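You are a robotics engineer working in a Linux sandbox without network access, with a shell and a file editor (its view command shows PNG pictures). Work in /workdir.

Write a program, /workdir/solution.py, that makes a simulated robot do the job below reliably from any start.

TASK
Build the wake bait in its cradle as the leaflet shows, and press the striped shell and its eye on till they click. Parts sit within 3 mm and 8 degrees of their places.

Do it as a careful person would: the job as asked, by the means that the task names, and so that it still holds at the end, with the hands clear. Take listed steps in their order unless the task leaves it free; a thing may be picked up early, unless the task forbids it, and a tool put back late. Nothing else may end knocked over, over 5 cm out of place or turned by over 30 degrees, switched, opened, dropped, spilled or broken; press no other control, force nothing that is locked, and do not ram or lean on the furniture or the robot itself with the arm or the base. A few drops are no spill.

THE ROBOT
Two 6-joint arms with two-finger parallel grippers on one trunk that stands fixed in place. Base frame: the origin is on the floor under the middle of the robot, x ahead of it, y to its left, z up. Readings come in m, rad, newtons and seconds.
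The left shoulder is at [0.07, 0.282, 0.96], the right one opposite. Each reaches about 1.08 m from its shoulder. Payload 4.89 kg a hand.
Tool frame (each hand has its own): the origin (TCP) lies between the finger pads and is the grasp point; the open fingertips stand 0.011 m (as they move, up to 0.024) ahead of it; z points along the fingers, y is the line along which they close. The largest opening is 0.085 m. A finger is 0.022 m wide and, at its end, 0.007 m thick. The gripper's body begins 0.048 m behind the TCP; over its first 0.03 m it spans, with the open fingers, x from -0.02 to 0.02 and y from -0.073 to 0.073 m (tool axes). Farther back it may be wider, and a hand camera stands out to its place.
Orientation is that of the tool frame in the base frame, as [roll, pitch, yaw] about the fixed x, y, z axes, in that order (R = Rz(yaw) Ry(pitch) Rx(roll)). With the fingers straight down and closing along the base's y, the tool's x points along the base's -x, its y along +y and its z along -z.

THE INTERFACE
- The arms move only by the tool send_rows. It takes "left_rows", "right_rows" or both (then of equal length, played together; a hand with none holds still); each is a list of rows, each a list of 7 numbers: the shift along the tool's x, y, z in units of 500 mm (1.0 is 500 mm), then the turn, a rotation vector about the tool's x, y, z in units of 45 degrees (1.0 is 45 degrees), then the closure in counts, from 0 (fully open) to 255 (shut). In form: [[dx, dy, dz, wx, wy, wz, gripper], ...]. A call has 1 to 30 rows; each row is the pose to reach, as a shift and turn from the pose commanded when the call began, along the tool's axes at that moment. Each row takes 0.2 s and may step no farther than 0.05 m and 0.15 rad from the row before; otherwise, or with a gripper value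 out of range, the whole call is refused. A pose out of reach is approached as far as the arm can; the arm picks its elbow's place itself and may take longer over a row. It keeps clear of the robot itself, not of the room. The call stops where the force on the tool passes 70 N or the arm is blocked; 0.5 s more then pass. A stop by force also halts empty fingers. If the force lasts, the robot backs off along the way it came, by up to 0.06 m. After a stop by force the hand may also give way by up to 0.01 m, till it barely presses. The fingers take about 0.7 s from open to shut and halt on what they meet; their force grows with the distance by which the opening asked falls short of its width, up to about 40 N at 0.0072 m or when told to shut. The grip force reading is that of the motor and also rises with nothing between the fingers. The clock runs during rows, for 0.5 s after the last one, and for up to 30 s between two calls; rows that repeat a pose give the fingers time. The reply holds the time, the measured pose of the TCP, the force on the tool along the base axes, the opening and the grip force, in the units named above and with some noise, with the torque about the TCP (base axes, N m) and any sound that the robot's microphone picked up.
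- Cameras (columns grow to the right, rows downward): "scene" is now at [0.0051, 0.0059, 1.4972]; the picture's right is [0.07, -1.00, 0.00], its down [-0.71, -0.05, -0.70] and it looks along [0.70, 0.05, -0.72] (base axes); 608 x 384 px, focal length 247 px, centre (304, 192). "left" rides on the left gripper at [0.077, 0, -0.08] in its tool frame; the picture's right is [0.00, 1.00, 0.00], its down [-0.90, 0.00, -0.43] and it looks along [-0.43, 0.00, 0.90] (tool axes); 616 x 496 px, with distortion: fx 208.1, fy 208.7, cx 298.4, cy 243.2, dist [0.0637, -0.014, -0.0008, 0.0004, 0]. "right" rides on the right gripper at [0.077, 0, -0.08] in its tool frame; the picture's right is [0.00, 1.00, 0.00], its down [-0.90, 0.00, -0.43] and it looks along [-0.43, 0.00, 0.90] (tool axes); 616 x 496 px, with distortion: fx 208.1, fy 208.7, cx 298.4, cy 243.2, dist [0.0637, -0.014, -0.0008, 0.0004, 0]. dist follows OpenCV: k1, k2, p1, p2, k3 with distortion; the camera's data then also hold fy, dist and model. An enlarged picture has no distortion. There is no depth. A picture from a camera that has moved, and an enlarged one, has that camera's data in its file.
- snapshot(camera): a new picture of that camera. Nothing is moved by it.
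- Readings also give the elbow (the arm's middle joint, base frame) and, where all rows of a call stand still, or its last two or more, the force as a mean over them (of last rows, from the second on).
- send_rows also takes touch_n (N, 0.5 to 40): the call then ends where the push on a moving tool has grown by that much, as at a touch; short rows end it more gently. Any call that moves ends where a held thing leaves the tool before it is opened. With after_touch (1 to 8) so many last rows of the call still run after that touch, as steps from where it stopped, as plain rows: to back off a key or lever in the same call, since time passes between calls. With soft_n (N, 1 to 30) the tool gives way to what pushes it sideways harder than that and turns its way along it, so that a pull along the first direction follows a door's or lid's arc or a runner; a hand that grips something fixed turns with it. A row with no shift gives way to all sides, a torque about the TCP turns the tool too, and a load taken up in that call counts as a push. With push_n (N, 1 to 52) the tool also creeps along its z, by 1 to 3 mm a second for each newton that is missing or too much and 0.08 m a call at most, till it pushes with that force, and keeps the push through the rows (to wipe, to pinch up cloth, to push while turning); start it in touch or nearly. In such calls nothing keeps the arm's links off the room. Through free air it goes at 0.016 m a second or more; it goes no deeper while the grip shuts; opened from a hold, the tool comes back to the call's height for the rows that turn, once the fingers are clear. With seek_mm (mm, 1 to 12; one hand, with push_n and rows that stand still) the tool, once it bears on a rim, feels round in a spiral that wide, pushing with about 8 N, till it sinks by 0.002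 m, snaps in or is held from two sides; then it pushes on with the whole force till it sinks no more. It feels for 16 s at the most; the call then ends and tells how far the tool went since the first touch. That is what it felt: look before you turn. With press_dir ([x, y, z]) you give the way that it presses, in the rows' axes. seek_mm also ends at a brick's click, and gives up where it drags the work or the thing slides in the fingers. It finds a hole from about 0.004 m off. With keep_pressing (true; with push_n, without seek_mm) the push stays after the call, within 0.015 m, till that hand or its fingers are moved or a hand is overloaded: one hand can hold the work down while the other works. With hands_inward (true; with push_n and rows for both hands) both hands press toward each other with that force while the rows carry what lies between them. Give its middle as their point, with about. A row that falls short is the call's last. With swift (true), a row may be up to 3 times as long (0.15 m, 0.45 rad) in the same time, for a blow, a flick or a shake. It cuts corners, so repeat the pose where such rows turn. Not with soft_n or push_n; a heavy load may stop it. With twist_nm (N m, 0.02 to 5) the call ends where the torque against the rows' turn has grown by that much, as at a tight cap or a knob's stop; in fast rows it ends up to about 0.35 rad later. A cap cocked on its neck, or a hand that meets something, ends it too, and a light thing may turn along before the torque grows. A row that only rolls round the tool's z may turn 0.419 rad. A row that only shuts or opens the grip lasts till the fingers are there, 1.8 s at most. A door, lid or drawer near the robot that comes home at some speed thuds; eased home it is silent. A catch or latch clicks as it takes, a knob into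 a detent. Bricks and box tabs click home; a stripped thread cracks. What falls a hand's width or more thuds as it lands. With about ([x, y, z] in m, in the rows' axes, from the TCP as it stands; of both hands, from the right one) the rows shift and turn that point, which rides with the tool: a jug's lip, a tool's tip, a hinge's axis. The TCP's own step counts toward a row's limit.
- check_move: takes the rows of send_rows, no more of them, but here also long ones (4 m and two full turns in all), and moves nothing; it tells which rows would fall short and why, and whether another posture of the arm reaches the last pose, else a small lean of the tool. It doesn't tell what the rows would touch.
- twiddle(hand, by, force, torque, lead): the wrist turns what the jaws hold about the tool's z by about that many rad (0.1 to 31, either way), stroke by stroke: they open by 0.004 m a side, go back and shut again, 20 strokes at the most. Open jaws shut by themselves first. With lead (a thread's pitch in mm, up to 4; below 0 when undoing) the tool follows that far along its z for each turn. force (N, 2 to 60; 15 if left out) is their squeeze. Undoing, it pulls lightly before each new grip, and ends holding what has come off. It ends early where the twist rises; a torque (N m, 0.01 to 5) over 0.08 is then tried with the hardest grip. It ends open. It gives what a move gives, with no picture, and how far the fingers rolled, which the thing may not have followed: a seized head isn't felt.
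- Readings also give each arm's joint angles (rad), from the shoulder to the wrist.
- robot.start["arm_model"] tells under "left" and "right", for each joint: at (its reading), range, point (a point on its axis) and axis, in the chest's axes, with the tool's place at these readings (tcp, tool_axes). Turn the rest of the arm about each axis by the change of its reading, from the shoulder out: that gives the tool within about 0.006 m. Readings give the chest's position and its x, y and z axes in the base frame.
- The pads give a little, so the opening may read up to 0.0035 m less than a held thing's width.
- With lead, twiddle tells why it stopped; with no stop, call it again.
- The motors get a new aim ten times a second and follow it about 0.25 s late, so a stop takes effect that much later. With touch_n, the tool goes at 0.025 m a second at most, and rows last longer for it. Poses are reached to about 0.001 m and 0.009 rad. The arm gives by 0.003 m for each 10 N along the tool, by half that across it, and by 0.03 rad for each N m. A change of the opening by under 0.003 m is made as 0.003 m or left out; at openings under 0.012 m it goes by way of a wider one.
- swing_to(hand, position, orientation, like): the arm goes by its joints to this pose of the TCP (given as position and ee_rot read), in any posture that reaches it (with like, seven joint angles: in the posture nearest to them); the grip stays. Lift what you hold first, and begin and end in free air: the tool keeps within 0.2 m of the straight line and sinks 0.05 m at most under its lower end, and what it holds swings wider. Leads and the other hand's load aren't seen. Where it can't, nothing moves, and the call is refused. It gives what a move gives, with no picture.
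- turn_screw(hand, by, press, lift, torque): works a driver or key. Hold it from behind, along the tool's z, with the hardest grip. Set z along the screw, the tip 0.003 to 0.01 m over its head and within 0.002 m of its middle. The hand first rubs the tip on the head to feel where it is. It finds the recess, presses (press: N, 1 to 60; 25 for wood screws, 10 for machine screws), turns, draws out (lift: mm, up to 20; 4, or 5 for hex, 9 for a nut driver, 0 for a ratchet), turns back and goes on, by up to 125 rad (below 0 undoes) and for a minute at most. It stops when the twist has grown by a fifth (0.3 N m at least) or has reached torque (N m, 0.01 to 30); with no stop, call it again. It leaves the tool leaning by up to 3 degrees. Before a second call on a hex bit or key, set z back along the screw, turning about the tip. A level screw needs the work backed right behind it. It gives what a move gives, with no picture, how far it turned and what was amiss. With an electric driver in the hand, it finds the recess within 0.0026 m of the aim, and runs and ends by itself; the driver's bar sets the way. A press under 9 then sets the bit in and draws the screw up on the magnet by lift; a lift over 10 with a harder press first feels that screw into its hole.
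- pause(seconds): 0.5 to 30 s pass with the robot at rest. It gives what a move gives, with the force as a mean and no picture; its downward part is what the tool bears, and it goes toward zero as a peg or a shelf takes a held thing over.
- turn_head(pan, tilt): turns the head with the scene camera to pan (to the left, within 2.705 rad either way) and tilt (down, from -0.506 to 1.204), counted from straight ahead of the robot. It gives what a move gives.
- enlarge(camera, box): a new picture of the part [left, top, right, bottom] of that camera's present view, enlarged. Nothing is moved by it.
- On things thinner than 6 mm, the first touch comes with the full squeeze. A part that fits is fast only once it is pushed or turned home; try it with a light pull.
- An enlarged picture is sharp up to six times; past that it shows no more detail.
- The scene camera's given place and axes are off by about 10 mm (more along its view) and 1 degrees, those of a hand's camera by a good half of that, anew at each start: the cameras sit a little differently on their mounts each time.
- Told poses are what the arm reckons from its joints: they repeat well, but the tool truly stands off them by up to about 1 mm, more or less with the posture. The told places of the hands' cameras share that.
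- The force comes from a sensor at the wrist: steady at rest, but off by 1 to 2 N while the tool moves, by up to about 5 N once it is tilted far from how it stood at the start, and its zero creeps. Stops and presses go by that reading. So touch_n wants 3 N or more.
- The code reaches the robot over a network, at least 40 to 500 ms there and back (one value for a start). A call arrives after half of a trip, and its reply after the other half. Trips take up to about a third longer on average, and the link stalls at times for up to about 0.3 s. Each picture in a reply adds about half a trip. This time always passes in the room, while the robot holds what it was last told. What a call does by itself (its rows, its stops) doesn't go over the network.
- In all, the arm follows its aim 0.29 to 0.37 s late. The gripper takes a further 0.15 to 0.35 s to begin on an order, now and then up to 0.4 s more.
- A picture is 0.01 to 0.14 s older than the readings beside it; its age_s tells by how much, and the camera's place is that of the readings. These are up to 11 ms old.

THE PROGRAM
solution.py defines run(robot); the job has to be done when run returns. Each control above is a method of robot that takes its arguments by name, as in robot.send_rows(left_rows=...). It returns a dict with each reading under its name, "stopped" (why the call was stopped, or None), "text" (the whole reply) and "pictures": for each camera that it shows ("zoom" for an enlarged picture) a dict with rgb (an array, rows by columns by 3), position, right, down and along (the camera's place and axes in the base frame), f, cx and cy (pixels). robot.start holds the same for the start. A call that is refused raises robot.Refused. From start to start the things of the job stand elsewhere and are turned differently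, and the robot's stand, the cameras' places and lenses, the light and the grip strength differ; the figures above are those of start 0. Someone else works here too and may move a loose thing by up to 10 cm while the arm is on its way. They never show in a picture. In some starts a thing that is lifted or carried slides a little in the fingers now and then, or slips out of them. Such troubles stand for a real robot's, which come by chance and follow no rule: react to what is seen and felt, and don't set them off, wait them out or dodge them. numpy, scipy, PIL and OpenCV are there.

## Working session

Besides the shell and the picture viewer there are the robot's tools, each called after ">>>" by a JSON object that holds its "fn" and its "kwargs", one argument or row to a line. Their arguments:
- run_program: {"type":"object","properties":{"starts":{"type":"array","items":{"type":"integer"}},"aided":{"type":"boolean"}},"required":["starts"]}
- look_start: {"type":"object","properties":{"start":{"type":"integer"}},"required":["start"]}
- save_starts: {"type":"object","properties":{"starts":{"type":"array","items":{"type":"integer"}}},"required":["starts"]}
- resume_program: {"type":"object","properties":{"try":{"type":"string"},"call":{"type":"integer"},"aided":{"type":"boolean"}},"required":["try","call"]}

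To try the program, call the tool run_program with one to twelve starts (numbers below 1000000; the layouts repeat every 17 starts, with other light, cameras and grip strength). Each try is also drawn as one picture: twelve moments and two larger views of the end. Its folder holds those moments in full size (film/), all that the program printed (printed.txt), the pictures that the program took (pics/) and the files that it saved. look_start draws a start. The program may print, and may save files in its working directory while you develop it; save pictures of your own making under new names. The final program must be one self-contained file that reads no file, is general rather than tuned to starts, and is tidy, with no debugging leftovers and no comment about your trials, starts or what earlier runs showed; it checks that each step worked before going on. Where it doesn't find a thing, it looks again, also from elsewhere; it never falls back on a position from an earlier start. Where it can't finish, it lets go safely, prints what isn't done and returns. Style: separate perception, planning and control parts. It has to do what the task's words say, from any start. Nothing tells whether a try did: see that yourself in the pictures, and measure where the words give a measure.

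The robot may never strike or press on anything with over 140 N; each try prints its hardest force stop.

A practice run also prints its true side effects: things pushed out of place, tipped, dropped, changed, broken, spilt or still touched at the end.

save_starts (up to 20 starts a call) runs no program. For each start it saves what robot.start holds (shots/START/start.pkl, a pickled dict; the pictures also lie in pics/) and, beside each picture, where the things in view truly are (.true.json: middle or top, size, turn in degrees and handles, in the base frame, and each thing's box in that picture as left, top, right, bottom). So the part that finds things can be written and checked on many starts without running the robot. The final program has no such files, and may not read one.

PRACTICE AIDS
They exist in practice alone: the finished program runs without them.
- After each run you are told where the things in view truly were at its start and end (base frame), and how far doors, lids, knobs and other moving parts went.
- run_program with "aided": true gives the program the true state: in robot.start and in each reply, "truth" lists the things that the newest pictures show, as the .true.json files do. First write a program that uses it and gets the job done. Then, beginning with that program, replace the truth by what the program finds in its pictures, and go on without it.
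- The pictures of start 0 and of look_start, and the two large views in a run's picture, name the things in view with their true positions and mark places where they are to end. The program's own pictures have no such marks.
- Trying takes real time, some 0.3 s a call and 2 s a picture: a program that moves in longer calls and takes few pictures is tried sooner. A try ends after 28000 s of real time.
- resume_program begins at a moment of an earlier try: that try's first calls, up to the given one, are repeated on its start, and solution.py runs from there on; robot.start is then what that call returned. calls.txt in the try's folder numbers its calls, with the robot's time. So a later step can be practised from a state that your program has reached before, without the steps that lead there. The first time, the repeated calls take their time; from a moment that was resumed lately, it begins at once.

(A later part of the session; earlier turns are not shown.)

>>> {"fn": "run_program", "kwargs": {
  "starts": [3,5,6,9,11,12],
  "aided": true
}}

```text
start 3: the program ran to its end; ended at 1479 s after 710 calls; force stops 0; side effects: none; picture: runs/029_start3/film.png
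truly, at the start (base frame, m): lure cradle middle [0.717, 0.052, 0.764], turned 90.0 degrees; pocketed lure shell middle [0.885, 0.127, 0.758], turned 94.0 degrees; ballast slug middle [0.775, 0.314, 0.749], turned 60.0 degrees; rattle ball middle [0.671, 0.205, 0.767], turned -90.0 degrees; ballast slug middle [0.612, 0.227, 0.746], turned -93.0 degrees; rattle ball middle [0.721, 0.205, 0.767], turned -90.0 degrees; ballast slug middle [0.631, 0.272, 0.758], turned -75.0 degrees; rattle ball middle [0.771, 0.205, 0.767], turned -90.0 degrees; hook hanger middle [0.597, 0.049, 0.745], turned 148.0 degrees; hook hanger middle [0.948, 0.021, 0.758], turned 106.0 degrees; hook hanger middle [0.801, -0.125, 0.754], turned 90.0 degrees; hook hanger middle [0.836, -0.266, 0.745], turned 14.0 degrees; diving lip middle [0.73, -0.22, 0.768], turned -90.0 degrees; striped lure shell middle [0.867, -0.122, 0.758], turned -94.0 degrees; lure eye middle [0.727, -0.247, 0.756], turned 22.0 degrees; teal t-shirt middle [0.776, 0.464, 0.779], its own corners (two of the hem, then the upper outer ends) [[0.771, 0.383, 0.746], [0.753, 0.459, 0.745], [0.874, 0.48, 0.745], [0.703, 0.403, 0.747]], the middle of its top edge [0.829, 0.555, 0.746], 17% lying open
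truly, at the end (base frame, m): lure cradle middle [0.717, 0.052, 0.764], turned 91.0 degrees; pocketed lure shell middle [0.717, 0.053, 0.774], turned 91.0 degrees; ballast slug middle [0.727, 0.031, 0.782], turned 63.0 degrees; rattle ball middle [0.708, 0.019, 0.783], turned -68.0 degrees; ballast slug middle [0.726, 0.079, 0.782], turned -80.0 degrees; rattle ball middle [0.708, 0.043, 0.783], turned 167.0 degrees; ballast slug middle [0.726, 0.055, 0.782], turned -173.0 degrees; rattle ball middle [0.708, 0.067, 0.783], turned -133.0 degrees; hook hanger middle [0.738, 0.007, 0.782], turned 0.0 degrees; hook hanger middle [0.718, -0.037, 0.782], turned -91.0 degrees; hook hanger middle [0.733, 0.105, 0.782], turned 1.0 degrees; hook hanger middle [0.717, 0.143, 0.782], turned 90.0 degrees; diving lip middle [0.749, -0.01, 0.782], turned 91.0 degrees; striped lure shell middle [0.625, 0.051, 0.758], turned 93.0 degrees
Setback: a part slipped out of the left hand.
Setback: a part slipped out of the right hand.
Setback: no hand gets at the striped shell.
Setback: no hand gets at the striped shell.
Setback: no hand gets at the striped shell.
Setback: no hand gets at the striped shell.
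Setback: no hand gets at the striped shell.
Setback: no hand gets at the striped shell.
Stopped: the striped shell failed too often.
Not done: striped shell, eye.
calls 710 cpu 232 clock 1478.5 rss 673

start 5: the program ran to its end; ended at 1434 s after 722 calls; force stops 0; side effects: none; picture: runs/029_start5/film.png
truly, at the start (base frame, m): lure cradle middle [0.786, 0.075, 0.764], turned -90.0 degrees; pocketed lure shell middle [0.922, 0.238, 0.758], turned -101.0 degrees; ballast slug middle [0.833, 0.287, 0.758], turned -16.0 degrees; rattle ball middle [0.721, 0.255, 0.767], turned -90.0 degrees; ballast slug middle [0.703, 0.15, 0.758], turned -176.0 degrees; rattle ball middle [0.771, 0.255, 0.767], turned -90.0 degrees; ballast slug middle [0.684, 0.216, 0.758], turned -171.0 degrees; rattle ball middle [0.821, 0.255, 0.767], turned -90.0 degrees; hook hanger middle [0.761, -0.196, 0.758], turned 157.0 degrees; hook hanger middle [0.858, -0.087, 0.758], turned -25.0 degrees; hook hanger middle [0.821, -0.102, 0.766], turned -90.0 degrees; hook hanger middle [0.684, -0.178, 0.758], turned -166.0 degrees; diving lip middle [0.78, -0.17, 0.768], turned -90.0 degrees; striped lure shell middle [0.941, -0.035, 0.758], turned -92.0 degrees; lure eye middle [0.726, -0.128, 0.756], turned 3.0 degrees; teal t-shirt middle [0.826, 0.514, 0.779], its own corners (two of the hem, then the upper outer ends) [[0.821, 0.433, 0.746], [0.803, 0.509, 0.745], [0.924, 0.53, 0.745], [0.753, 0.453, 0.747]], the middle of its top edge [0.879, 0.605, 0.746], 17% lying open
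truly, at the end (base frame, m): lure cradle middle [0.786, 0.075, 0.764], turned -90.0 degrees; pocketed lure shell middle [0.786, 0.074, 0.774], turned -89.0 degrees; ballast slug middle [0.778, 0.048, 0.782], turned -13.0 degrees; rattle ball middle [0.796, 0.061, 0.783], turned 28.0 degrees; ballast slug middle [0.778, 0.096, 0.782], turned 114.0 degrees; rattle ball middle [0.796, 0.085, 0.783], turned -173.0 degrees; ballast slug middle [0.778, 0.072, 0.782], turned 79.0 degrees; rattle ball middle [0.795, 0.109, 0.783], turned -119.0 degrees; hook hanger middle [0.788, -0.016, 0.782], turned -88.0 degrees; hook hanger middle [0.785, 0.164, 0.782], turned 91.0 degrees; hook hanger middle [0.771, 0.022, 0.782], turned -179.0 degrees; hook hanger middle [0.765, 0.119, 0.782], turned -178.0 degrees; diving lip middle [0.755, 0.137, 0.782], turned -92.0 degrees; striped lure shell middle [0.786, 0.074, 0.791], turned -90.0 degrees; lure eye middle [0.792, 0.138, 0.801], turned 147.0 degrees
Setback: a part slipped out of the left hand.
Setback: no hand gets at the eye.
Setback: the striped shell is not where it was.
The wake bait is built; the striped shell and the eye have clicked.
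calls 722 cpu 202 clock 1433.8 rss 656

start 6: the program ran to its end; ended at 1076 s after 501 calls; force stops 0; side effects: none; picture: runs/029_start6/film.png
truly, at the start (base frame, m): lure cradle middle [0.786, 0.025, 0.764], turned -90.0 degrees; pocketed lure shell middle [0.941, 0.155, 0.758], turned -88.0 degrees; ballast slug middle [0.993, 0.237, 0.758], turned 21.0 degrees; rattle ball middle [0.721, 0.205, 0.767], turned -90.0 degrees; ballast slug middle [0.883, 0.291, 0.758], turned -94.0 degrees; rattle ball middle [0.771, 0.205, 0.767], turned -90.0 degrees; ballast slug middle [0.707, 0.293, 0.758], turned 164.0 degrees; rattle ball middle [0.821, 0.205, 0.767], turned -90.0 degrees; hook hanger middle [0.683, -0.036, 0.758], turned 75.0 degrees; hook hanger middle [0.879, 0.006, 0.758], turned -79.0 degrees; hook hanger middle [0.8, -0.136, 0.766], turned 73.0 degrees; hook hanger middle [0.922, -0.252, 0.758], turned -29.0 degrees; diving lip middle [0.78, -0.22, 0.768], turned -90.0 degrees; striped lure shell middle [0.941, -0.085, 0.758], turned -92.0 degrees; lure eye middle [0.734, -0.245, 0.756], turned 171.0 degrees; teal t-shirt middle [0.826, 0.464, 0.779], its own corners (two of the hem, then the upper outer ends) [[0.821, 0.383, 0.746], [0.803, 0.459, 0.745], [0.924, 0.48, 0.745], [0.753, 0.403, 0.747]], the middle of its top edge [0.879, 0.555, 0.746], 17% lying open
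truly, at the end (base frame, m): lure cradle middle [0.786, 0.025, 0.764], turned -90.0 degrees; pocketed lure shell middle [0.787, 0.025, 0.774], turned -89.0 degrees; ballast slug middle [0.779, 0.023, 0.782], turned 162.0 degrees; rattle ball middle [0.797, 0.012, 0.783], turned 171.0 degrees; ballast slug middle [0.778, 0.047, 0.782], turned 67.0 degrees; rattle ball middle [0.796, 0.036, 0.783], turned 151.0 degrees; ballast slug middle [0.778, -0.001, 0.782], turned -30.0 degrees; rattle ball middle [0.796, 0.06, 0.783], turned -103.0 degrees; hook hanger middle [0.771, -0.027, 0.782], turned -179.0 degrees; hook hanger middle [0.785, 0.115, 0.782], turned 91.0 degrees; hook hanger middle [0.786, -0.065, 0.783], turned -99.0 degrees; hook hanger middle [0.765, 0.07, 0.782], turned -177.0 degrees; diving lip middle [0.755, 0.088, 0.782], turned -90.0 degrees; striped lure shell middle [0.787, 0.025, 0.792], turned -89.0 degrees; lure eye middle [0.793, 0.089, 0.801], turned 97.0 degrees
The wake bait is built; the striped shell and the eye have clicked.
calls 501 cpu 113 clock 1075.8 rss 584

start 9: the program ran to its end; ended at 1274 s after 594 calls; force stops 0; side effects: none; picture: runs/029_start9/film.png
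truly, at the start (base frame, m): lure cradle middle [0.786, 0.075, 0.764], turned -90.0 degrees; pocketed lure shell middle [0.933, 0.229, 0.758], turned -59.0 degrees; ballast slug middle [0.702, 0.03, 0.758], turned 171.0 degrees; rattle ball middle [0.721, 0.255, 0.767], turned -90.0 degrees; ballast slug middle [0.685, 0.323, 0.758], turned 154.0 degrees; rattle ball middle [0.771, 0.255, 0.767], turned -90.0 degrees; ballast slug middle [0.861, 0.368, 0.745], turned 177.0 degrees; rattle ball middle [0.821, 0.255, 0.767], turned -90.0 degrees; hook hanger middle [0.844, -0.137, 0.758], turned -69.0 degrees; hook hanger middle [0.882, 0.029, 0.758], turned 132.0 degrees; hook hanger middle [0.884, -0.047, 0.758], turned 131.0 degrees; hook hanger middle [0.685, 0.115, 0.758], turned 74.0 degrees; diving lip middle [0.78, -0.17, 0.768], turned -90.0 degrees; striped lure shell middle [0.941, -0.035, 0.758], turned -92.0 degrees; lure eye middle [0.886, -0.135, 0.756], turned 101.0 degrees; teal t-shirt middle [0.826, 0.514, 0.779], its own corners (two of the hem, then the upper outer ends) [[0.821, 0.433, 0.746], [0.803, 0.509, 0.745], [0.924, 0.53, 0.745], [0.753, 0.453, 0.747]], the middle of its top edge [0.879, 0.605, 0.746], 17% lying open
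truly, at the end (base frame, m): lure cradle middle [0.786, 0.075, 0.764], turned -90.0 degrees; pocketed lure shell middle [0.786, 0.074, 0.774], turned -89.0 degrees; ballast slug middle [0.778, 0.072, 0.782], turned -83.0 degrees; rattle ball middle [0.795, 0.109, 0.783], turned 7.0 degrees; ballast slug middle [0.777, 0.096, 0.782], turned -92.0 degrees; rattle ball middle [0.796, 0.061, 0.783], turned 142.0 degrees; ballast slug middle [0.778, 0.048, 0.782], turned 13.0 degrees; rattle ball middle [0.796, 0.085, 0.783], turned 39.0 degrees; hook hanger middle [0.784, 0.164, 0.782], turned 92.0 degrees; hook hanger middle [0.765, 0.119, 0.782], turned -178.0 degrees; hook hanger middle [0.788, -0.016, 0.782], turned -90.0 degrees; diving lip middle [0.754, 0.137, 0.782], turned -90.0 degrees; striped lure shell middle [0.786, 0.074, 0.791], turned -89.0 degrees; lure eye middle [0.791, 0.138, 0.801], turned -58.0 degrees
Setback: a part slipped out of the left hand.
Setback: a part slipped out of the left hand.
Setback: the pocketed shell is not where it was.
The wake bait is built; the striped shell and the eye have clicked.
calls 594 cpu 165 clock 1273.8 rss 676

start 11: the program ran to its end; ended at 2051 s after 802 calls; force stops 0; side effects: none; picture: runs/029_start11/film.png
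truly, at the start (base frame, m): lure cradle middle [0.736, 0.075, 0.764], turned -90.0 degrees; pocketed lure shell middle [0.891, 0.205, 0.758], turned -88.0 degrees; ballast slug middle [0.88, 0.346, 0.758], turned 169.0 degrees; rattle ball middle [0.671, 0.255, 0.767], turned -90.0 degrees; ballast slug middle [0.638, 0.309, 0.758], turned -116.0 degrees; rattle ball middle [0.721, 0.255, 0.767], turned -90.0 degrees; ballast slug middle [0.631, 0.103, 0.758], turned 113.0 degrees; rattle ball middle [0.771, 0.255, 0.767], turned -90.0 degrees; hook hanger middle [0.719, -0.117, 0.758], turned 65.0 degrees; hook hanger middle [0.965, 0.016, 0.758], turned -63.0 degrees; hook hanger middle [0.829, 0.089, 0.758], turned -90.0 degrees; hook hanger middle [0.839, -0.222, 0.745], turned -8.0 degrees; diving lip middle [0.73, -0.17, 0.768], turned -90.0 degrees; striped lure shell middle [0.891, -0.035, 0.758], turned -92.0 degrees; lure eye middle [0.702, -0.2, 0.756], turned 58.0 degrees; folded teal t-shirt middle [0.782, -0.352, 0.792], turned -90.0 degrees
truly, at the end (base frame, m): lure cradle middle [0.736, 0.075, 0.764], turned -90.0 degrees; pocketed lure shell middle [0.735, 0.076, 0.774], turned -90.0 degrees; ballast slug middle [0.88, 0.346, 0.758], turned 169.0 degrees; rattle ball middle [0.671, 0.255, 0.767], turned -90.0 degrees; ballast slug middle [0.638, 0.309, 0.758], turned -116.0 degrees; rattle ball middle [0.721, 0.255, 0.767], turned -90.0 degrees; ballast slug middle [0.631, 0.103, 0.758], turned 113.0 degrees; rattle ball middle [0.771, 0.255, 0.767], turned -90.0 degrees; hook hanger middle [0.718, 0.023, 0.782], turned -180.0 degrees; hook hanger middle [0.715, 0.122, 0.782], turned -179.0 degrees; hook hanger middle [0.735, 0.166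, 0.782], turned 91.0 degrees; hook hanger middle [0.872, -0.24, 0.745], turned -38.0 degrees; diving lip middle [0.73, -0.17, 0.768], turned -90.0 degrees; striped lure shell middle [0.891, -0.035, 0.758], turned -92.0 degrees; lure eye middle [0.702, -0.2, 0.756], turned 58.0 degrees
Setback: the right hand closed on nothing.
Setback: something is in the way of the right hand.
Setback: something is in the way of the right hand.
Setback: the right hand closed on nothing.
Setback: the right hand closed on nothing.
Setback: something is in the way of the right hand.
Setback: the right hand closed on nothing.
Setback: the right hand closed on nothing.
Setback: something is in the way of the right hand.
Setback: a part slipped out of the right hand.
Setback: the hanger is not where it was.
Setback: something is in the way of the right hand.
Setback: the hanger is not where it was.
Setback: a part slipped out of the right hand.
Setback: the hanger is not where it was.
Setback: the hanger is not where it was.
Setback: the right hand closed on nothing.
Setback: the hanger is not where it was.
Setback: something is in the way of the right hand.
Setback: a part slipped out of the right hand.
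Setback: the hanger is not where it was.
Setback: a part slipped out of the right hand.
Setback: something is in the way of the right hand.
Setback: the right hand closed on nothing.
Setback: a part slipped out of the right hand.
Setback: no hand gets at the hanger.
Setback: something is in the way of the right hand.
Stopped: the tail hanger failed too often.
Not done: tail hanger, front slug, middle slug, rear slug, middle ball, front ball, rear ball, diving lip, striped shell, eye.
calls 802 cpu 432 clock 2050.7 rss 1053

start 12: the program ran to its end; ended at 842 s after 456 calls; force stops 0; side effects: none; picture: runs/029_start12/film.png
truly, at the start (base frame, m): lure cradle middle [0.736, 0.125, 0.764], turned -90.0 degrees; pocketed lure shell middle [0.858, 0.261, 0.758], turned -96.0 degrees; ballast slug middle [0.875, 0.412, 0.749], turned 3.0 degrees; rattle ball middle [0.671, 0.305, 0.767], turned -90.0 degrees; ballast slug middle [0.65, 0.218, 0.758], turned 33.0 degrees; rattle ball middle [0.721, 0.305, 0.767], turned -90.0 degrees; ballast slug middle [0.619, 0.39, 0.749], turned 99.0 degrees; rattle ball middle [0.771, 0.305, 0.767], turned -90.0 degrees; hook hanger middle [0.623, -0.022, 0.758], turned -146.0 degrees; hook hanger middle [0.947, -0.008, 0.758], turned 22.0 degrees; hook hanger middle [0.619, -0.12, 0.758], turned -149.0 degrees; diving lip middle [0.73, -0.12, 0.768], turned -90.0 degrees; striped lure shell middle [0.869, 0.045, 0.758], turned 102.0 degrees; lure eye middle [0.872, -0.147, 0.756], turned -3.0 degrees; folded teal t-shirt middle [0.782, -0.302, 0.792], turned -90.0 degrees; folded teal t-shirt middle [0.786, -0.307, 0.771], turned -89.0 degrees
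truly, at the end (base frame, m): lure cradle middle [0.736, 0.125, 0.764], turned -90.0 degrees; pocketed lure shell middle [0.736, 0.125, 0.774], turned -89.0 degrees; ballast slug middle [0.728, 0.099, 0.782], turned -180.0 degrees; rattle ball middle [0.745, 0.159, 0.783], turned 55.0 degrees; ballast slug middle [0.728, 0.123, 0.782], turned -18.0 degrees; rattle ball middle [0.746, 0.135, 0.783], turned 45.0 degrees; ballast slug middle [0.727, 0.146, 0.782], turned -47.0 degrees; rattle ball middle [0.746, 0.111, 0.783], turned -169.0 degrees; hook hanger middle [0.721, 0.072, 0.782], turned -178.0 degrees; hook hanger middle [0.734, 0.214, 0.782], turned 92.0 degrees; hook hanger middle [0.715, 0.171, 0.782], turned -179.0 degrees; hook hanger middle [0.737, 0.035, 0.782], turned -89.0 degrees; diving lip middle [0.704, 0.187, 0.782], turned -89.0 degrees; striped lure shell middle [0.736, 0.125, 0.791], turned -89.0 degrees; lure eye middle [0.741, 0.189, 0.801], turned 105.0 degrees
The wake bait is built; the striped shell and the eye have clicked.
calls 456 cpu 100 clock 841.8 rss 569
```

```bash
cd /workdir; cat runs/029_start6/trace.txt | cut -c1-220 | sed -n 1,400p | grep -v "close \|large\|jaws" | head -220
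```

```text
[   4     1] calibrate
[  35     7]    calibrated 12 [785.   24.5 764.5] rpy [  0.    0.  -90.1] 0.70
[  35     7] find_board
[  37     8] take_stock
[  71    36]    hints e0.46 h0.41 h0.34 l0.33 b0.33 b0.32 h0.31 b0.31 h0.28 s0.27 s0.26 s0.26 s0.17 s0.16 s0.15 b0.15 s0.14 s0.12 s0.12 s0.10 l0.08 l0.07 s0.07 s0.07 b0.07 s0.06 h0.06 s0.05 e0.05 l0.05
[ 147    63]    missing [] rss 381
[ 147    64]    plan from_bench pocketed shell@[940. 154. 767.] (0.32 route[L pick(lean 5/0 yaw 91 w53 o64) put(lean 6/0 yaw 89 w53 o57)])
[ 147    64] pick left pocketed shell@[940. 154. 767.] (lean 5/0 yaw 91 w53 o64)
[ 151    64]    fit approach pocketed shell 0.97 moved [ 0.31 -0.22 -0.19] 
[ 156    65]    in hand pocketed shell 0.98 [ 7.9 -0.   9.2] rpy [179.4  -6.1  -0. ] change [ 0.17 -0.04  0.13] [-0.6 -0.1 -0.1] TRUE e8.9 t2
[ 156    65]    plan from_hand 0 route[L put(lean 6/0 yaw 89 w53 o57)]
[ 156    65] insert left <pocketed shell> (lean 6/0 yaw 89 w53 o57)
[ 158    66]    in hand pocketed shell 0.98 [ 7.9 -0.   9.2] rpy [179.2  -6.1  -0. ] change [-0.01 -0.01 -0.  ] [-0.1 -0.   0. ] TRUE e8.6 t0
[ 159    66]    fit refit_base cradle 1.00 moved [1.  0.7 0.1] rpy [-0.1 -0.   0. ] 
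[ 164    66]    lower touch True F [0.1, -0.6, 0.6] part-seat [-0.05  0.41  0.34]
[ 167    66]    fit sits pocketed shell 0.97 moved [0.2 0.5 1. ] rpy [-1.3 -0.2 -0.1] 
[ 167    66] BUILT pocketed shell
[ 167    67]    plan from_bench hanger@[876.  18. 758.] (0.45 route[L pick(lean 0/0 yaw -78 w10 o21) put(lean 0/1 yaw 89 w10 o14)])
[ 167    67] pick left hanger@[876.  18. 758.] (lean 0/0 yaw -78 w10 o21)
[ 171    67]    fit approach hanger 0.92 moved [ 0.38 -0.27  0.23] TRUE e0.7 t0
[ 176    68]    in hand hanger 0.97 [ 0.   0.  26.2] rpy [-179.2    0.1  179.6] change [-0.07  0.03  0.12] [-0.8 -0.1 -0.4] TRUE e0.9 t0
[ 176    68]    plan from_hand 0 route[L put(lean 0/0 yaw 89 w10 o14)]
[ 176    68] insert left <nose hanger> (lean 0/0 yaw 89 w10 o14)
[ 179    68]    in hand hanger 0.95 [ 0.1 -0.  26.1] rpy [-179.4    0.2  179.7] change [ 0.09 -0.04 -0.12] [ 0.1 -0.1  0.1] TRUE e0.9 t1
[ 180    68]    fit refit_base pocketed shell 0.99 moved [-0.1 -0.1  0.5] rpy [-1.2  0.   0. ] 
[ 184    68]    lower touch False F [0.1, -0.2, 0.0] part-seat [-0.2   0.34 -0.65]
[ 187    68]    fit sits hanger 0.90 moved [-0.1 -0.7  0.2] rpy [ 0.4 -0.  -0. ] TRUE e1.2 t2
[ 187    68] BUILT nose hanger
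[ 187    69]    plan from_bench hanger@[ 910. -246.  758.] (0.49 route[R pick(lean 0/0 yaw 106 w10 o21) put(lean 0/0 yaw -45 w10 o14)])
[ 187    69] pick right hanger@[ 910. -246.  758.] (lean 0/0 yaw 106 w10 o21)
[ 191    69]    fit approach hanger 0.91 moved [0.71 0.09 0.19] TRUE e0.9 t0
[ 196    70]    in hand hanger 0.98 [ 7.7 -0.5 26.3] rpy [179.8   0.3 -44.7] change [ 0.43 -0.52  0.24] [0.1 0.4 0.3] TRUE e1.1 t0
[ 196    70]    plan from_hand 1 route[R put(lean 0/0 yaw -44 w10 o14)]
[ 196    70] insert right <front belly hanger> (lean 0/0 yaw -44 w10 o14)
[ 199    70]    in hand hanger 0.98 [ 7.9 -0.5 26.1] rpy [179.9   0.2 -44.9] change [ 0.13  0.02 -0.19] [ 0.  -0.1 -0.2] TRUE e1.3 t1
[ 200    70]    fit refit_base pocketed shell 0.97 moved [-0.3 -0.5  0.8] rpy [-1.4  0.1 -0.1] 
[ 207    70]    lower touch False F [0.1, -0.1, 0.3] part-seat [-0.4   0.23 -0.64]
[ 210    70]    fit sits hanger 0.66 moved [-0.1 -0.4 -0.7] rpy [0.3 0.4 0.5] TRUE e1.3 t2
[ 210    70] BUILT front belly hanger
[ 210    71]    plan from_bench hanger@[679. -48. 758.] (0.16 route[L pick(lean 0/0 yaw -105 w10 o21) put(lean 1/0 yaw 0 w10 o14)])
[ 210    71] pick left hanger@[679. -48. 758.] (lean 0/0 yaw -105 w10 o21)
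[ 214    71]    fit approach hanger 0.90 moved [ 0.43 -0.5  -0.01] TRUE e1.5 t0
[ 219    72]    in hand hanger 0.96 [ 0.1 -0.1 25.8] rpy [179.8  -0.1   0.1] change [ 0.17 -0.08 -0.22] [-0.2 -0.1  0.1] TRUE e1.1 t0
[ 219    72]    plan from_hand 0 route[L put(lean 1/0 yaw 0 w10 o14)]
[ 219    72] insert left <rear belly hanger> (lean 1/0 yaw 0 w10 o14)
[ 221    72]    in hand hanger 0.97 [ 0.3 -0.1 25.5] rpy [179.7  -0.1   1.1] change [ 0.15 -0.02 -0.24] [-0.1 -0.   1. ] TRUE e1.1 t1
[ 222    72]    fit refit_base pocketed shell 0.96 moved [-0.3 -0.5  0.3] rpy [ 1.9 -0.2 -0.6] 
[ 228    72]    lower touch False F [0.6, -0.2, -0.8] part-seat [0.09 0.2  0.05]
[ 231    73]    fit sits hanger 0.80 moved [-0.6 -0.2 -0.7] rpy [-0.1 -0.8  0.2] TRUE e1.0 t2
[ 231    73] BUILT rear belly hanger
[ 231    74]    plan from_bench hanger@[ 799. -138.  753.] (3.96 route[L pick(lean 13/0 yaw 73 w2 o13) HANDOVER])
[ 231    74] pick left hanger@[ 799. -138.  753.] (lean 13/0 yaw 73 w2 o13)
[ 234    74]    fit approach hanger 0.89 moved [ 0.14 -0.05  0.27] TRUE e0.8 t90
[ 239    75]    in hand hanger 0.85 [ 2.9 -0.3 44. ] rpy [-164.1   89.9  105.5] change [-0.16 -0.28 -0.46] [ 0.1  0.  -0.4] TRUE e0.3 t90
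[ 239    76]    plan from_hand 0 route[L HANDOVER]
[ 239    76] hand_over left route[L HANDOVER]
[ 241    76]    in hand hanger 0.99 [ 3.1 -0.3 43.7] rpy [-97.9  77.8 172.3] change [ 0.18 -0.07 -0.33] [ 1.6 12.1  0.6] TRUE e3.0 t130
[ 241    77]    plan from_hand 0 route[L HANDOVER]
[ 241    77] hand_over left route[L HANDOVER]
[ 243    78]    in hand hanger 0.99 [ 3.2 -0.3 43.7] rpy [-97.5  77.7 172.4] change [0.05 0.   0.01] [-0.1  0.1 -0.3] TRUE e3.6 t132
[ 248    78]    fit hand_over hanger 0.75 moved [-0.1 -0.9  0.5] rpy [ 0.4 -0.6 -0. ] TRUE e4.3 t132
[ 255    78]    in hand hanger 0.63 [-0.  -0.5 26. ] rpy [-0.3  0.1  3.5] change [-0.01 -0.48 -0.25] [-0.3  0.1  3.5] TRUE e2.7 t132
[ 255    78]    plan from_hand 1 route[R put(lean 0/-2 yaw 92 w10 o14)]
[ 255    78] insert right <tail hanger> (lean 0/-2 yaw 92 w10 o14)
[ 260    79]    in hand hanger 0.76 [ 0.2 -0.6 25.8] rpy [ 0.7 -0.   5.1] change [ 0.16 -0.08 -0.23] [ 1.  -0.1  1.6] TRUE e1.7 t176
[ 261    79]    fit refit_base pocketed shell 0.96 moved [-0.3  0.3  0.6] rpy [ 0.7 -0.3  0.1] 
[ 265    79]    lower touch False F [0.0, -0.1, 0.4] part-seat [-0.04  0.1   0.08]
[ 268    79]    fit sits hanger 0.83 moved [-0.6  0.  -0.3] rpy [0.6 1.2 9.5] TRUE e0.6 t175
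[ 268    79] find_again hanger@[784. -53. 783.]
[ 275    80]    fit confirm hanger 0.68 moved [-0.8  0.5  0.5] rpy [-0.2  1.9 -1. ] TRUE e1.7 t175
[ 275    80] BUILT tail hanger
[ 275    81]    plan from_bench slug@[882. 290. 758.] (0.21 route[L pick(lean 0/0 yaw -84 w11 o22) put(lean 0/0 yaw 104 w11 o15)])
[ 275    81] pick left slug@[882. 290. 758.] (lean 0/0 yaw -84 w11 o22)
[ 279    81]    fit approach slug 0.89 moved [ 0.35 -0.1   0.15] TRUE e1.0 t0
[ 284    82]    in hand slug 0.99 [-0.4 -0.1 26.6] rpy [-179.3   -0.5    0. ] change [ 0.06 -0.14 -0.26] [ 0.7 -0.5  0. ] TRUE e0.9 t1
[ 284    82]    plan from_hand 0 route[L put(lean 0/0 yaw 74 w11 o15)]
[ 284    82] insert left <front slug> (lean 0/0 yaw 74 w11 o15)
[ 287    82]    in hand slug 0.97 [-0.4 -0.1 26.5] rpy [-179.3   -0.4    0. ] change [ 0.02  0.   -0.02] [0.1 0.1 0. ] TRUE e0.9 t1
[ 288    82]    fit refit_base pocketed shell 0.92 moved [ 0.3 -0.3  0.4] rpy [ 2.  -0.   0.1] 
[ 292    82]    lower touch False F [0.4, -0.6, 0.8] part-seat [0.09 0.02 0.12]
[ 295    82]    fit sits slug 0.85 moved [ 0.1 -0.2  0. ] rpy [-0.5  0.4 -0.3] TRUE e1.3 t2
[ 295    82] BUILT front slug
[ 295    83]    plan from_bench slug@[992. 236. 758.] (0.81 route[L pick(lean 9/0 yaw 160 w11 o22) put(lean 9/1 yaw -60 w11 o15)])
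[ 295    83] pick left slug@[992. 236. 758.] (lean 9/0 yaw 160 w11 o22)
[ 298    83]    fit approach slug 0.91 moved [-0.05  0.25  0.15] TRUE e0.9 t0
[ 303    84]    in hand slug 0.99 [ 0.1 -0.  26.6] rpy [170.    0.5  89.9] change [-0.04 -0.02 -0.15] [-0.5 -0.  -0.1] TRUE e0.8 t0
[ 303    84]    plan from_hand 0 route[L put(lean 9/1 yaw -60 w11 o15)]
[ 303    84] insert left <middle slug> (lean 9/1 yaw -60 w11 o15)
[ 306    84]    in hand slug 0.95 [ 0.2 -0.  26.5] rpy [170.    0.6  89.9] change [ 0.14  0.   -0.14] [-0.1 -0.  -0. ] TRUE e0.3 t2
[ 307    84]    fit refit_base pocketed shell 0.97 moved [-0.1  0.1  0.3] rpy [2.  0.1 0.1] 
[ 310    84]    lower touch False F [0.4, -0.8, -0.5] part-seat [0.18 0.08 1.28]
[ 313    84]    fit sits slug 0.82 moved [-0.3 -0.5  0.1] rpy [-0.1  0.2  0.3] TRUE e1.2 t2
[ 313    84] BUILT middle slug
[ 313    85]    plan from_bench slug@[706. 292. 758.] (0.49 route[L pick(lean 0/0 yaw -81 w11 o22) put(lean 0/-2 yaw 104 w11 o15)])
[ 313    85] pick left slug@[706. 292. 758.] (lean 0/0 yaw -81 w11 o22)
[ 316    86]    fit approach slug 0.93 moved [ 0.06 -0.06  0.4 ] TRUE e0.9 t0
[ 321    86]    in hand slug 0.95 [-2.2 -0.  25.1] rpy [-179.9   -0.2  -15. ] change [ 0.35 -0.04 -0.39] [ 0.  -0.2 -0. ] TRUE e0.8 t0
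[ 321    86]    plan from_hand 0 route[L put(lean 0/-1 yaw 89 w11 o15)]
[ 321    86] insert left <rear slug> (lean 0/-1 yaw 89 w11 o15)
[ 324    86]    in hand slug 1.00 [-2.1 -0.  25. ] rpy [-179.6   -0.4  -15. ] change [ 0.1   0.01 -0.17] [ 0.2 -0.3 -0. ] TRUE e1.4 t2
[ 325    87]    fit refit_base pocketed shell 0.98 moved [ 0.5 -0.3  0.6] rpy [ 1.8 -0.2 -0.2] 
[ 330    87]    lower touch False F [0.1, -0.6, -0.4] part-seat [-0.01 -0.44  1.89]
[ 333    87]    fit sits slug 0.86 moved [ 0.1  0.1 -0.1] rpy [-0.3 -0.1  0.1] TRUE e1.4 t2
[ 333    87] BUILT rear slug
[ 333    88]    plan from_bench ball@[770. 205. 766.] (0.95 route[L pick(lean 0/-6 yaw -61 w14 o25) put(lean 1/0 yaw 179 w14 o18)])
[ 333    88] pick left ball@[770. 205. 766.] (lean 0/-6 yaw -61 w14 o25)
[ 337    88]    fit approach ball 0.95 moved [ 0.95 -0.14  0.31] TRUE e1.0 t0
[ 342    88]    in hand ball 0.98 [-3.2 -0.1 20.4] rpy [-180.   -0.  -90.] change [-0.29 -0.08 -0.2 ] [-0. -0. -0.] TRUE e0.6 t0
[ 342    88]    plan from_hand 0 route[L put(lean 1/0 yaw 179 w14 o18)]
[ 342    88] insert left <middle ball> (lean 1/0 yaw 179 w14 o18)
[ 344    89]    in hand ball 1.00 [-3.6 -0.1 20.1] rpy [180.   -0.  -90.1] change [-0.41  0.   -0.24] [ 0.   0.1 -0. ] TRUE e1.7 t7
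[ 345    89]    fit refit_base pocketed shell 0.97 moved [-0.4  0.3  0.6] rpy [1.2 0.  0. ] 
[ 348    89]    lower touch False F [0.2, -0.5, -0.6] part-seat [-0.03  0.75  4.  ]
[ 351    89]    fit sits ball 0.98 moved [ 0.   0.2 -0. ] rpy [-0.1  0.  -0. ] TRUE e0.5 t14
[ 351    89] BUILT middle ball
[ 351    91]    plan from_bench ball@[820. 205. 766.] (2.19 route[L pick(lean 0/0 yaw -130 w14 o25) put(lean 1/0 yaw -150 w14 o18)])
[ 351    94]    plan from_bench ball@[720. 205. 766.] (2.22 route[L pick(lean 2/3 yaw 68 w14 o25) put(lean 1/0 yaw -150 w14 o18)])
[ 351    94] pick left ball@[820. 205. 766.] (lean 0/0 yaw -130 w14 o25)
[ 354    95]    fit approach ball 0.93 moved [ 0.46 -0.62  0.16] TRUE e1.8 t0
[ 359    95]    in hand ball 1.00 [-8.1 -0.1 20.7] rpy [-180.   14. -180.] change [-0.25 -0.11 -0.32] [-0.   0.3  0. ] TRUE e1.9 t0
[ 359    95]    plan from_hand 0 route[L put(lean 15/0 yaw -150 w14 o18)]
[ 359    95] insert left <front ball> (lean 15/0 yaw -150 w14 o18)
[ 361    95]    in hand ball 0.98 [-8.  -0.1 20.5] rpy [-180.    14.3 -180. ] change [ 0.14 -0.03 -0.2 ] [-0.  -0.3 -0. ] TRUE e1.5 t15
[ 362    95]    fit refit_base pocketed shell 0.99 moved [-0.  -0.1  0.5] rpy [1.1 0.1 0.1] 
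[ 367    95]    lower touch False F [0.3, -0.4, -0.2] part-seat [-0.17 -0.17  3.91]
[ 370    95]    fit sits ball 1.00 moved [-0.   0.2 -0. ] rpy [-0.  -0.  -0.1] TRUE e0.5 t27
[ 370    95] BUILT front ball
[ 370    99]    plan from_bench ball@[720. 205. 766.] (2.23 route[L pick(lean 2/3 yaw 68 w14 o25) put(lean 0/0 yaw -30 w14 o18)])
[ 370    99] pick left ball@[720. 205. 766.] (lean 2/3 yaw 68 w14 o25)
[ 374    99]    fit approach ball 0.94 moved [ 0.52 -0.18  0.03] TRUE e1.4 t0
[ 379    99]    in hand ball 0.95 [ 7.6 -0.1 20.8] rpy [179.9  -0.1  60. ] change [-0.35 -0.09 -0.65] [-0.  -0.2  0. ] TRUE e0.3 t1
[ 379    99]    plan from_hand 0 route[L put(lean 0/0 yaw -30 w14 o18)]
[ 379    99] insert left <rear ball> (lean 0/0 yaw -30 w14 o18)
[ 381   100]    in hand ball 0.84 [ 7.6 -0.1 20.7] rpy [179.6  -0.3  60. ] change [ 0.03  0.04 -0.11] [ 0.  -0.4 -0. ] TRUE e1.1 t3
[ 382   100]    fit refit_base pocketed shell 0.96 moved [-0.3  0.2  0.2] rpy [ 2.2 -0.2 -0.1] 
[ 385   100]    lower touch False F [-0.2, -0.5, -0.3] part-seat [-0.2   0.08  4.72]
[ 388   100]    fit sits ball 1.00 moved [-0.5 -0.1 -0.8] rpy [ 0.  0. -0.] TRUE e1.1 t7
[ 388   100] BUILT rear ball
[ 388   101]    plan from_bench lip@[ 779. -220.  768.] (0.38 route[R pick(lean 0/0 yaw 0 w3 o14) put(lean -2/0 yaw 0 w3 o7)])
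[ 388   101] pick right lip@[ 779. -220.  768.] (lean 0/0 yaw 0 w3 o14)
[ 392   101]    fit approach lip 0.96 moved [0.31 0.02 0.21] TRUE e0.6 t0
[ 397   101]    in hand lip 0.93 [-11.6  -0.3  27.7] rpy [179.4  -0.9 -90.4] change [-0.15 -0.26 -0.12] [-0.9  0.6 -0.4] TRUE e0.8 t1
[ 397   101]    plan from_hand 1 route[R put(lean -2/-1 yaw -1 w3 o7)]
[ 397   101] insert right <diving lip> (lean -2/-1 yaw -1 w3 o7)
[ 399   102]    in hand lip 0.94 [-11.6  -0.3  27.6] rpy [179.1  -0.8 -90.4] change [-0.01 -0.04 -0.03] [ 0.1  0.3 -0.1] TRUE e0.8 t3
[ 400   102]    fit refit_base pocketed shell 0.97 moved [ 0.4 -0.7  0.1] rpy [1.2 0.  0. ] 
[ 404   102]    lower touch False F [-1.1, -0.2, 2.7] part-seat [-0.29 -0.4   0.31]
[ 407   102]    fit sits lip 0.93 moved [0.  0.3 0.3] rpy [-0.8  0.2 -0.4] TRUE e1.7 t1
[ 407   102] BUILT diving lip
[ 407   102] inspect
[ 414   103]    fit sits pocketed shell 0.95 moved [-0.3 -0.2  1.1] rpy [ 0.8 -0.3 -0. ] 
[ 414   103]    fit sits hanger 0.86 moved [-0.2 -0.5 -1. ] rpy [0.7 0.  0.1] TRUE e0.6 t2
[ 414   104]    fit sits hanger 0.82 moved [-0.6 -0.2 -1.1] rpy [-0.  -1.1  3. ] TRUE e1.7 t2
[ 414   104]    fit sits hanger 0.87 moved [-0.6 -0.1 -1.3] rpy [-0.4 -1.   0.5] TRUE e1.4 t2
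[ 414   104]    fit sits hanger 0.85 moved [-0.2  0.1 -0.9] rpy [-0.5 -4.8 -8.9] TRUE e1.2 t175
[ 414   104]    fit sits slug 0.73 moved [ 0.2  0.4 -1. ] rpy [-1.1 -0.8  0. ] TRUE e1.4 t2
[ 414   104]    fit sits slug 0.82 moved [ 0.3  0.1 -1. ] rpy [-0.6  0.9 -0. ] TRUE e1.7 t2
[ 414   104]    fit sits slug 0.82 moved [ 0.1 -0.1 -1.1] rpy [-0.7 -0.  -0. ] TRUE e1.3 t2
[ 414   105]    fit sits ball 0.92 moved [ 0.  0. -2.] rpy [-0.   0.  -0.1] TRUE e0.9 t15
[ 414   105]    fit sits ball 0.59 moved [-0.2  0.1 -0.6] rpy [ 0.  -0.1  0.3] TRUE e0.7 t27
[ 414   105]    fit sits ball 0.64 moved [ 0.4 -0.1 -1.1] rpy [-0.   0.   0.1] TRUE e1.7 t7
[ 414   105]    fit sits lip 0.90 moved [ 0.1  0.3 -1.2] rpy [-2.8  0.3 -0.4] TRUE e1.7 t1
[ 414   105] find_again hanger@[783. -53. 784.]
[ 420   105]    fit confirm hanger 0.72 moved [-0.2  0.6 -1.2] rpy [-0.9 -4.1 -5.3] TRUE e0.9 t175
[ 420   105] BUILT tail hanger
[ 420   106]    plan from_bench striped shell@[940. -85. 749.] (2.67 route[R pick(lean 11/0 yaw -92 w50 o61) put(lean 11/1 yaw -90 w50 o54)])
[ 420   106] pick right striped shell@[940. -85. 749.] (lean 11/0 yaw -92 w50 o61)
[ 423   106]    fit approach striped shell 0.97 moved [ 0.34  0.31 -0.27] 
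[ 428   107]    in hand striped shell 0.98 [13.2 -0.4 26.5] rpy [179.9  12.1 179.9] change [ 0.03 -0.45 -0.12] [ 0.1 -0.1 -0.1] TRUE e8.5 t0
[ 428   107]    plan from_hand 1 route[R]
[ 428   107] set_down right
[ 430   108]    lower touch True F [-0.7, 0.6, 0.5] part-seat [131.06 121.26 -39.7 ]
[ 432   108] find_again striped shell@[ 905. -107.  749.]
[ 439   108]    fit confirm striped shell 0.87 moved [ 0.4 -0.3 -0.5] rpy [-0.7 -0.1  0. ] 
[ 439   109]    plan from_bench striped shell@[ 904. -108.  749.] (0.55 route[R pick(lean 0/1 yaw 87 w53 o64) put(lean 0/-1 yaw 89 w53 o57)])
[ 439   109] pick right striped shell@[ 904. -108.  749.] (lean 0/1 yaw 87 w53 o64)
[ 443   109]    fit approach striped shell 0.90 moved [0.56 0.24 0.25] 
[ 448   110]    in hand striped shell 0.87 [ 8.3 -0.6 23.4] rpy [-180.    -0.3    0.1] change [ 0.13 -0.55  0.16] [ 0.  -0.3  0.1] TRUE e8.6 t0
[ 448   110]    plan from_hand 1 route[R put(lean 0/-1 yaw 89 w53 o57)]
[ 448   110] insert right <striped shell> (lean 0/-1 yaw 89 w53 o57)
[ 450   110]    in hand striped shell 0.81 [ 8.4 -0.3 23.8] rpy [-180.     0.8   -0.2] change [0.14 0.3  0.38] [-0.   1.  -0.3] TRUE e9.0 t3
[ 451   110]    fit refit_base pocketed shell 0.97 moved [-0.2  0.9  0.6] rpy [-0.2  0.   0. ] 
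[ 458   110]    lower touch False F [0.0, 0.1, 2.2] part-seat [ 0.44  0.13 -0.05]
[ 461   110]    fit sits striped shell 0.96 moved [-0.3  0.4  0.8] rpy [ 0.8 -0.8 -0.5] 
[ 461   110] BUILT striped shell
[ 461   110] press <striped shell>
[ 466   111]    lower touch True F [0.4, -0.8, 0.4] tip z 18.6
[ 467   111]    push (10,) [0.8, -0.2, 10.7] z 18.2
[ 468   111]    push (16,) [-0.3, 0.5, 15.8] z 18.2
[ 469   111]    push (24,) [-1.6, -0.7, 23.4] z 17.9
[ 470   111]    heard snap
[ 470   111]    push (32,) [-4.1, 2.5, 32.7] z 17.4
[ 472   111]    plan from_bench eye@[ 733. -245.  755.] (0.46 route[R pick(lean 0/0 yaw 85 w14 o25) put(lean 0/0 yaw -15 w14 o18)])
[ 472   111] pick right eye@[ 733. -245.  755.] (lean 0/0 yaw 85 w14 o25)
[ 476   112]    fit approach eye 1.00 moved [0.47 0.42 0.54] TRUE e0.7 t0
[ 481   112]    in hand eye 0.97 [ 0.6 -0.5 23.3] rpy [179.9  -0.  -45. ] change [ 0.08 -0.52 -0.25] [-0.1  0.  -0. ] TRUE e0.2 t0
[ 481   112]    plan from_hand 1 route[R put(lean 0/0 yaw 14 w14 o18)]
[ 481   112] insert right <eye> (lean 0/0 yaw 14 w14 o18)
[ 483   112]    in hand eye 0.96 [ 0.7 -0.5 23.2] rpy [180.   -0.1 -45. ] change [ 0.08  0.03 -0.14] [ 0.  -0.1 -0. ] TRUE e0.5 t1
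[ 484   112]    fit refit_base striped shell 0.90 moved [0.4 1.5 0.1] rpy [ 0.3 -0.  -0. ] 
[ 485   112]    fit refit_base socket 0.64 moved [0.  0.1 0. ] rpy [-0.  0. -0.] 
[ 489   112]    lower touch False F [0.4, -0.3, 3.0] part-seat [-0.31  0.1   0.42]
[ 492   113]    fit sits eye 0.99 moved [-1.7  0.1  0.4] rpy [ 0.4 -1.9 -0. ] TRUE e1.3 t2
[ 492   113] BUILT eye
[ 492   113] press <eye>
[ 496   113]    lower touch True F [0.2, -0.9, 1.1] tip z 26.3
[ 497   113]    push (10,) [1.7, 2.6, 9.3] z 23.7
[ 498   113]    heard snap
[ 498   113]    push (16,) [1.5, 5.1, 15.7] z 22.4
[ 501   113] end clock 1075.8
```

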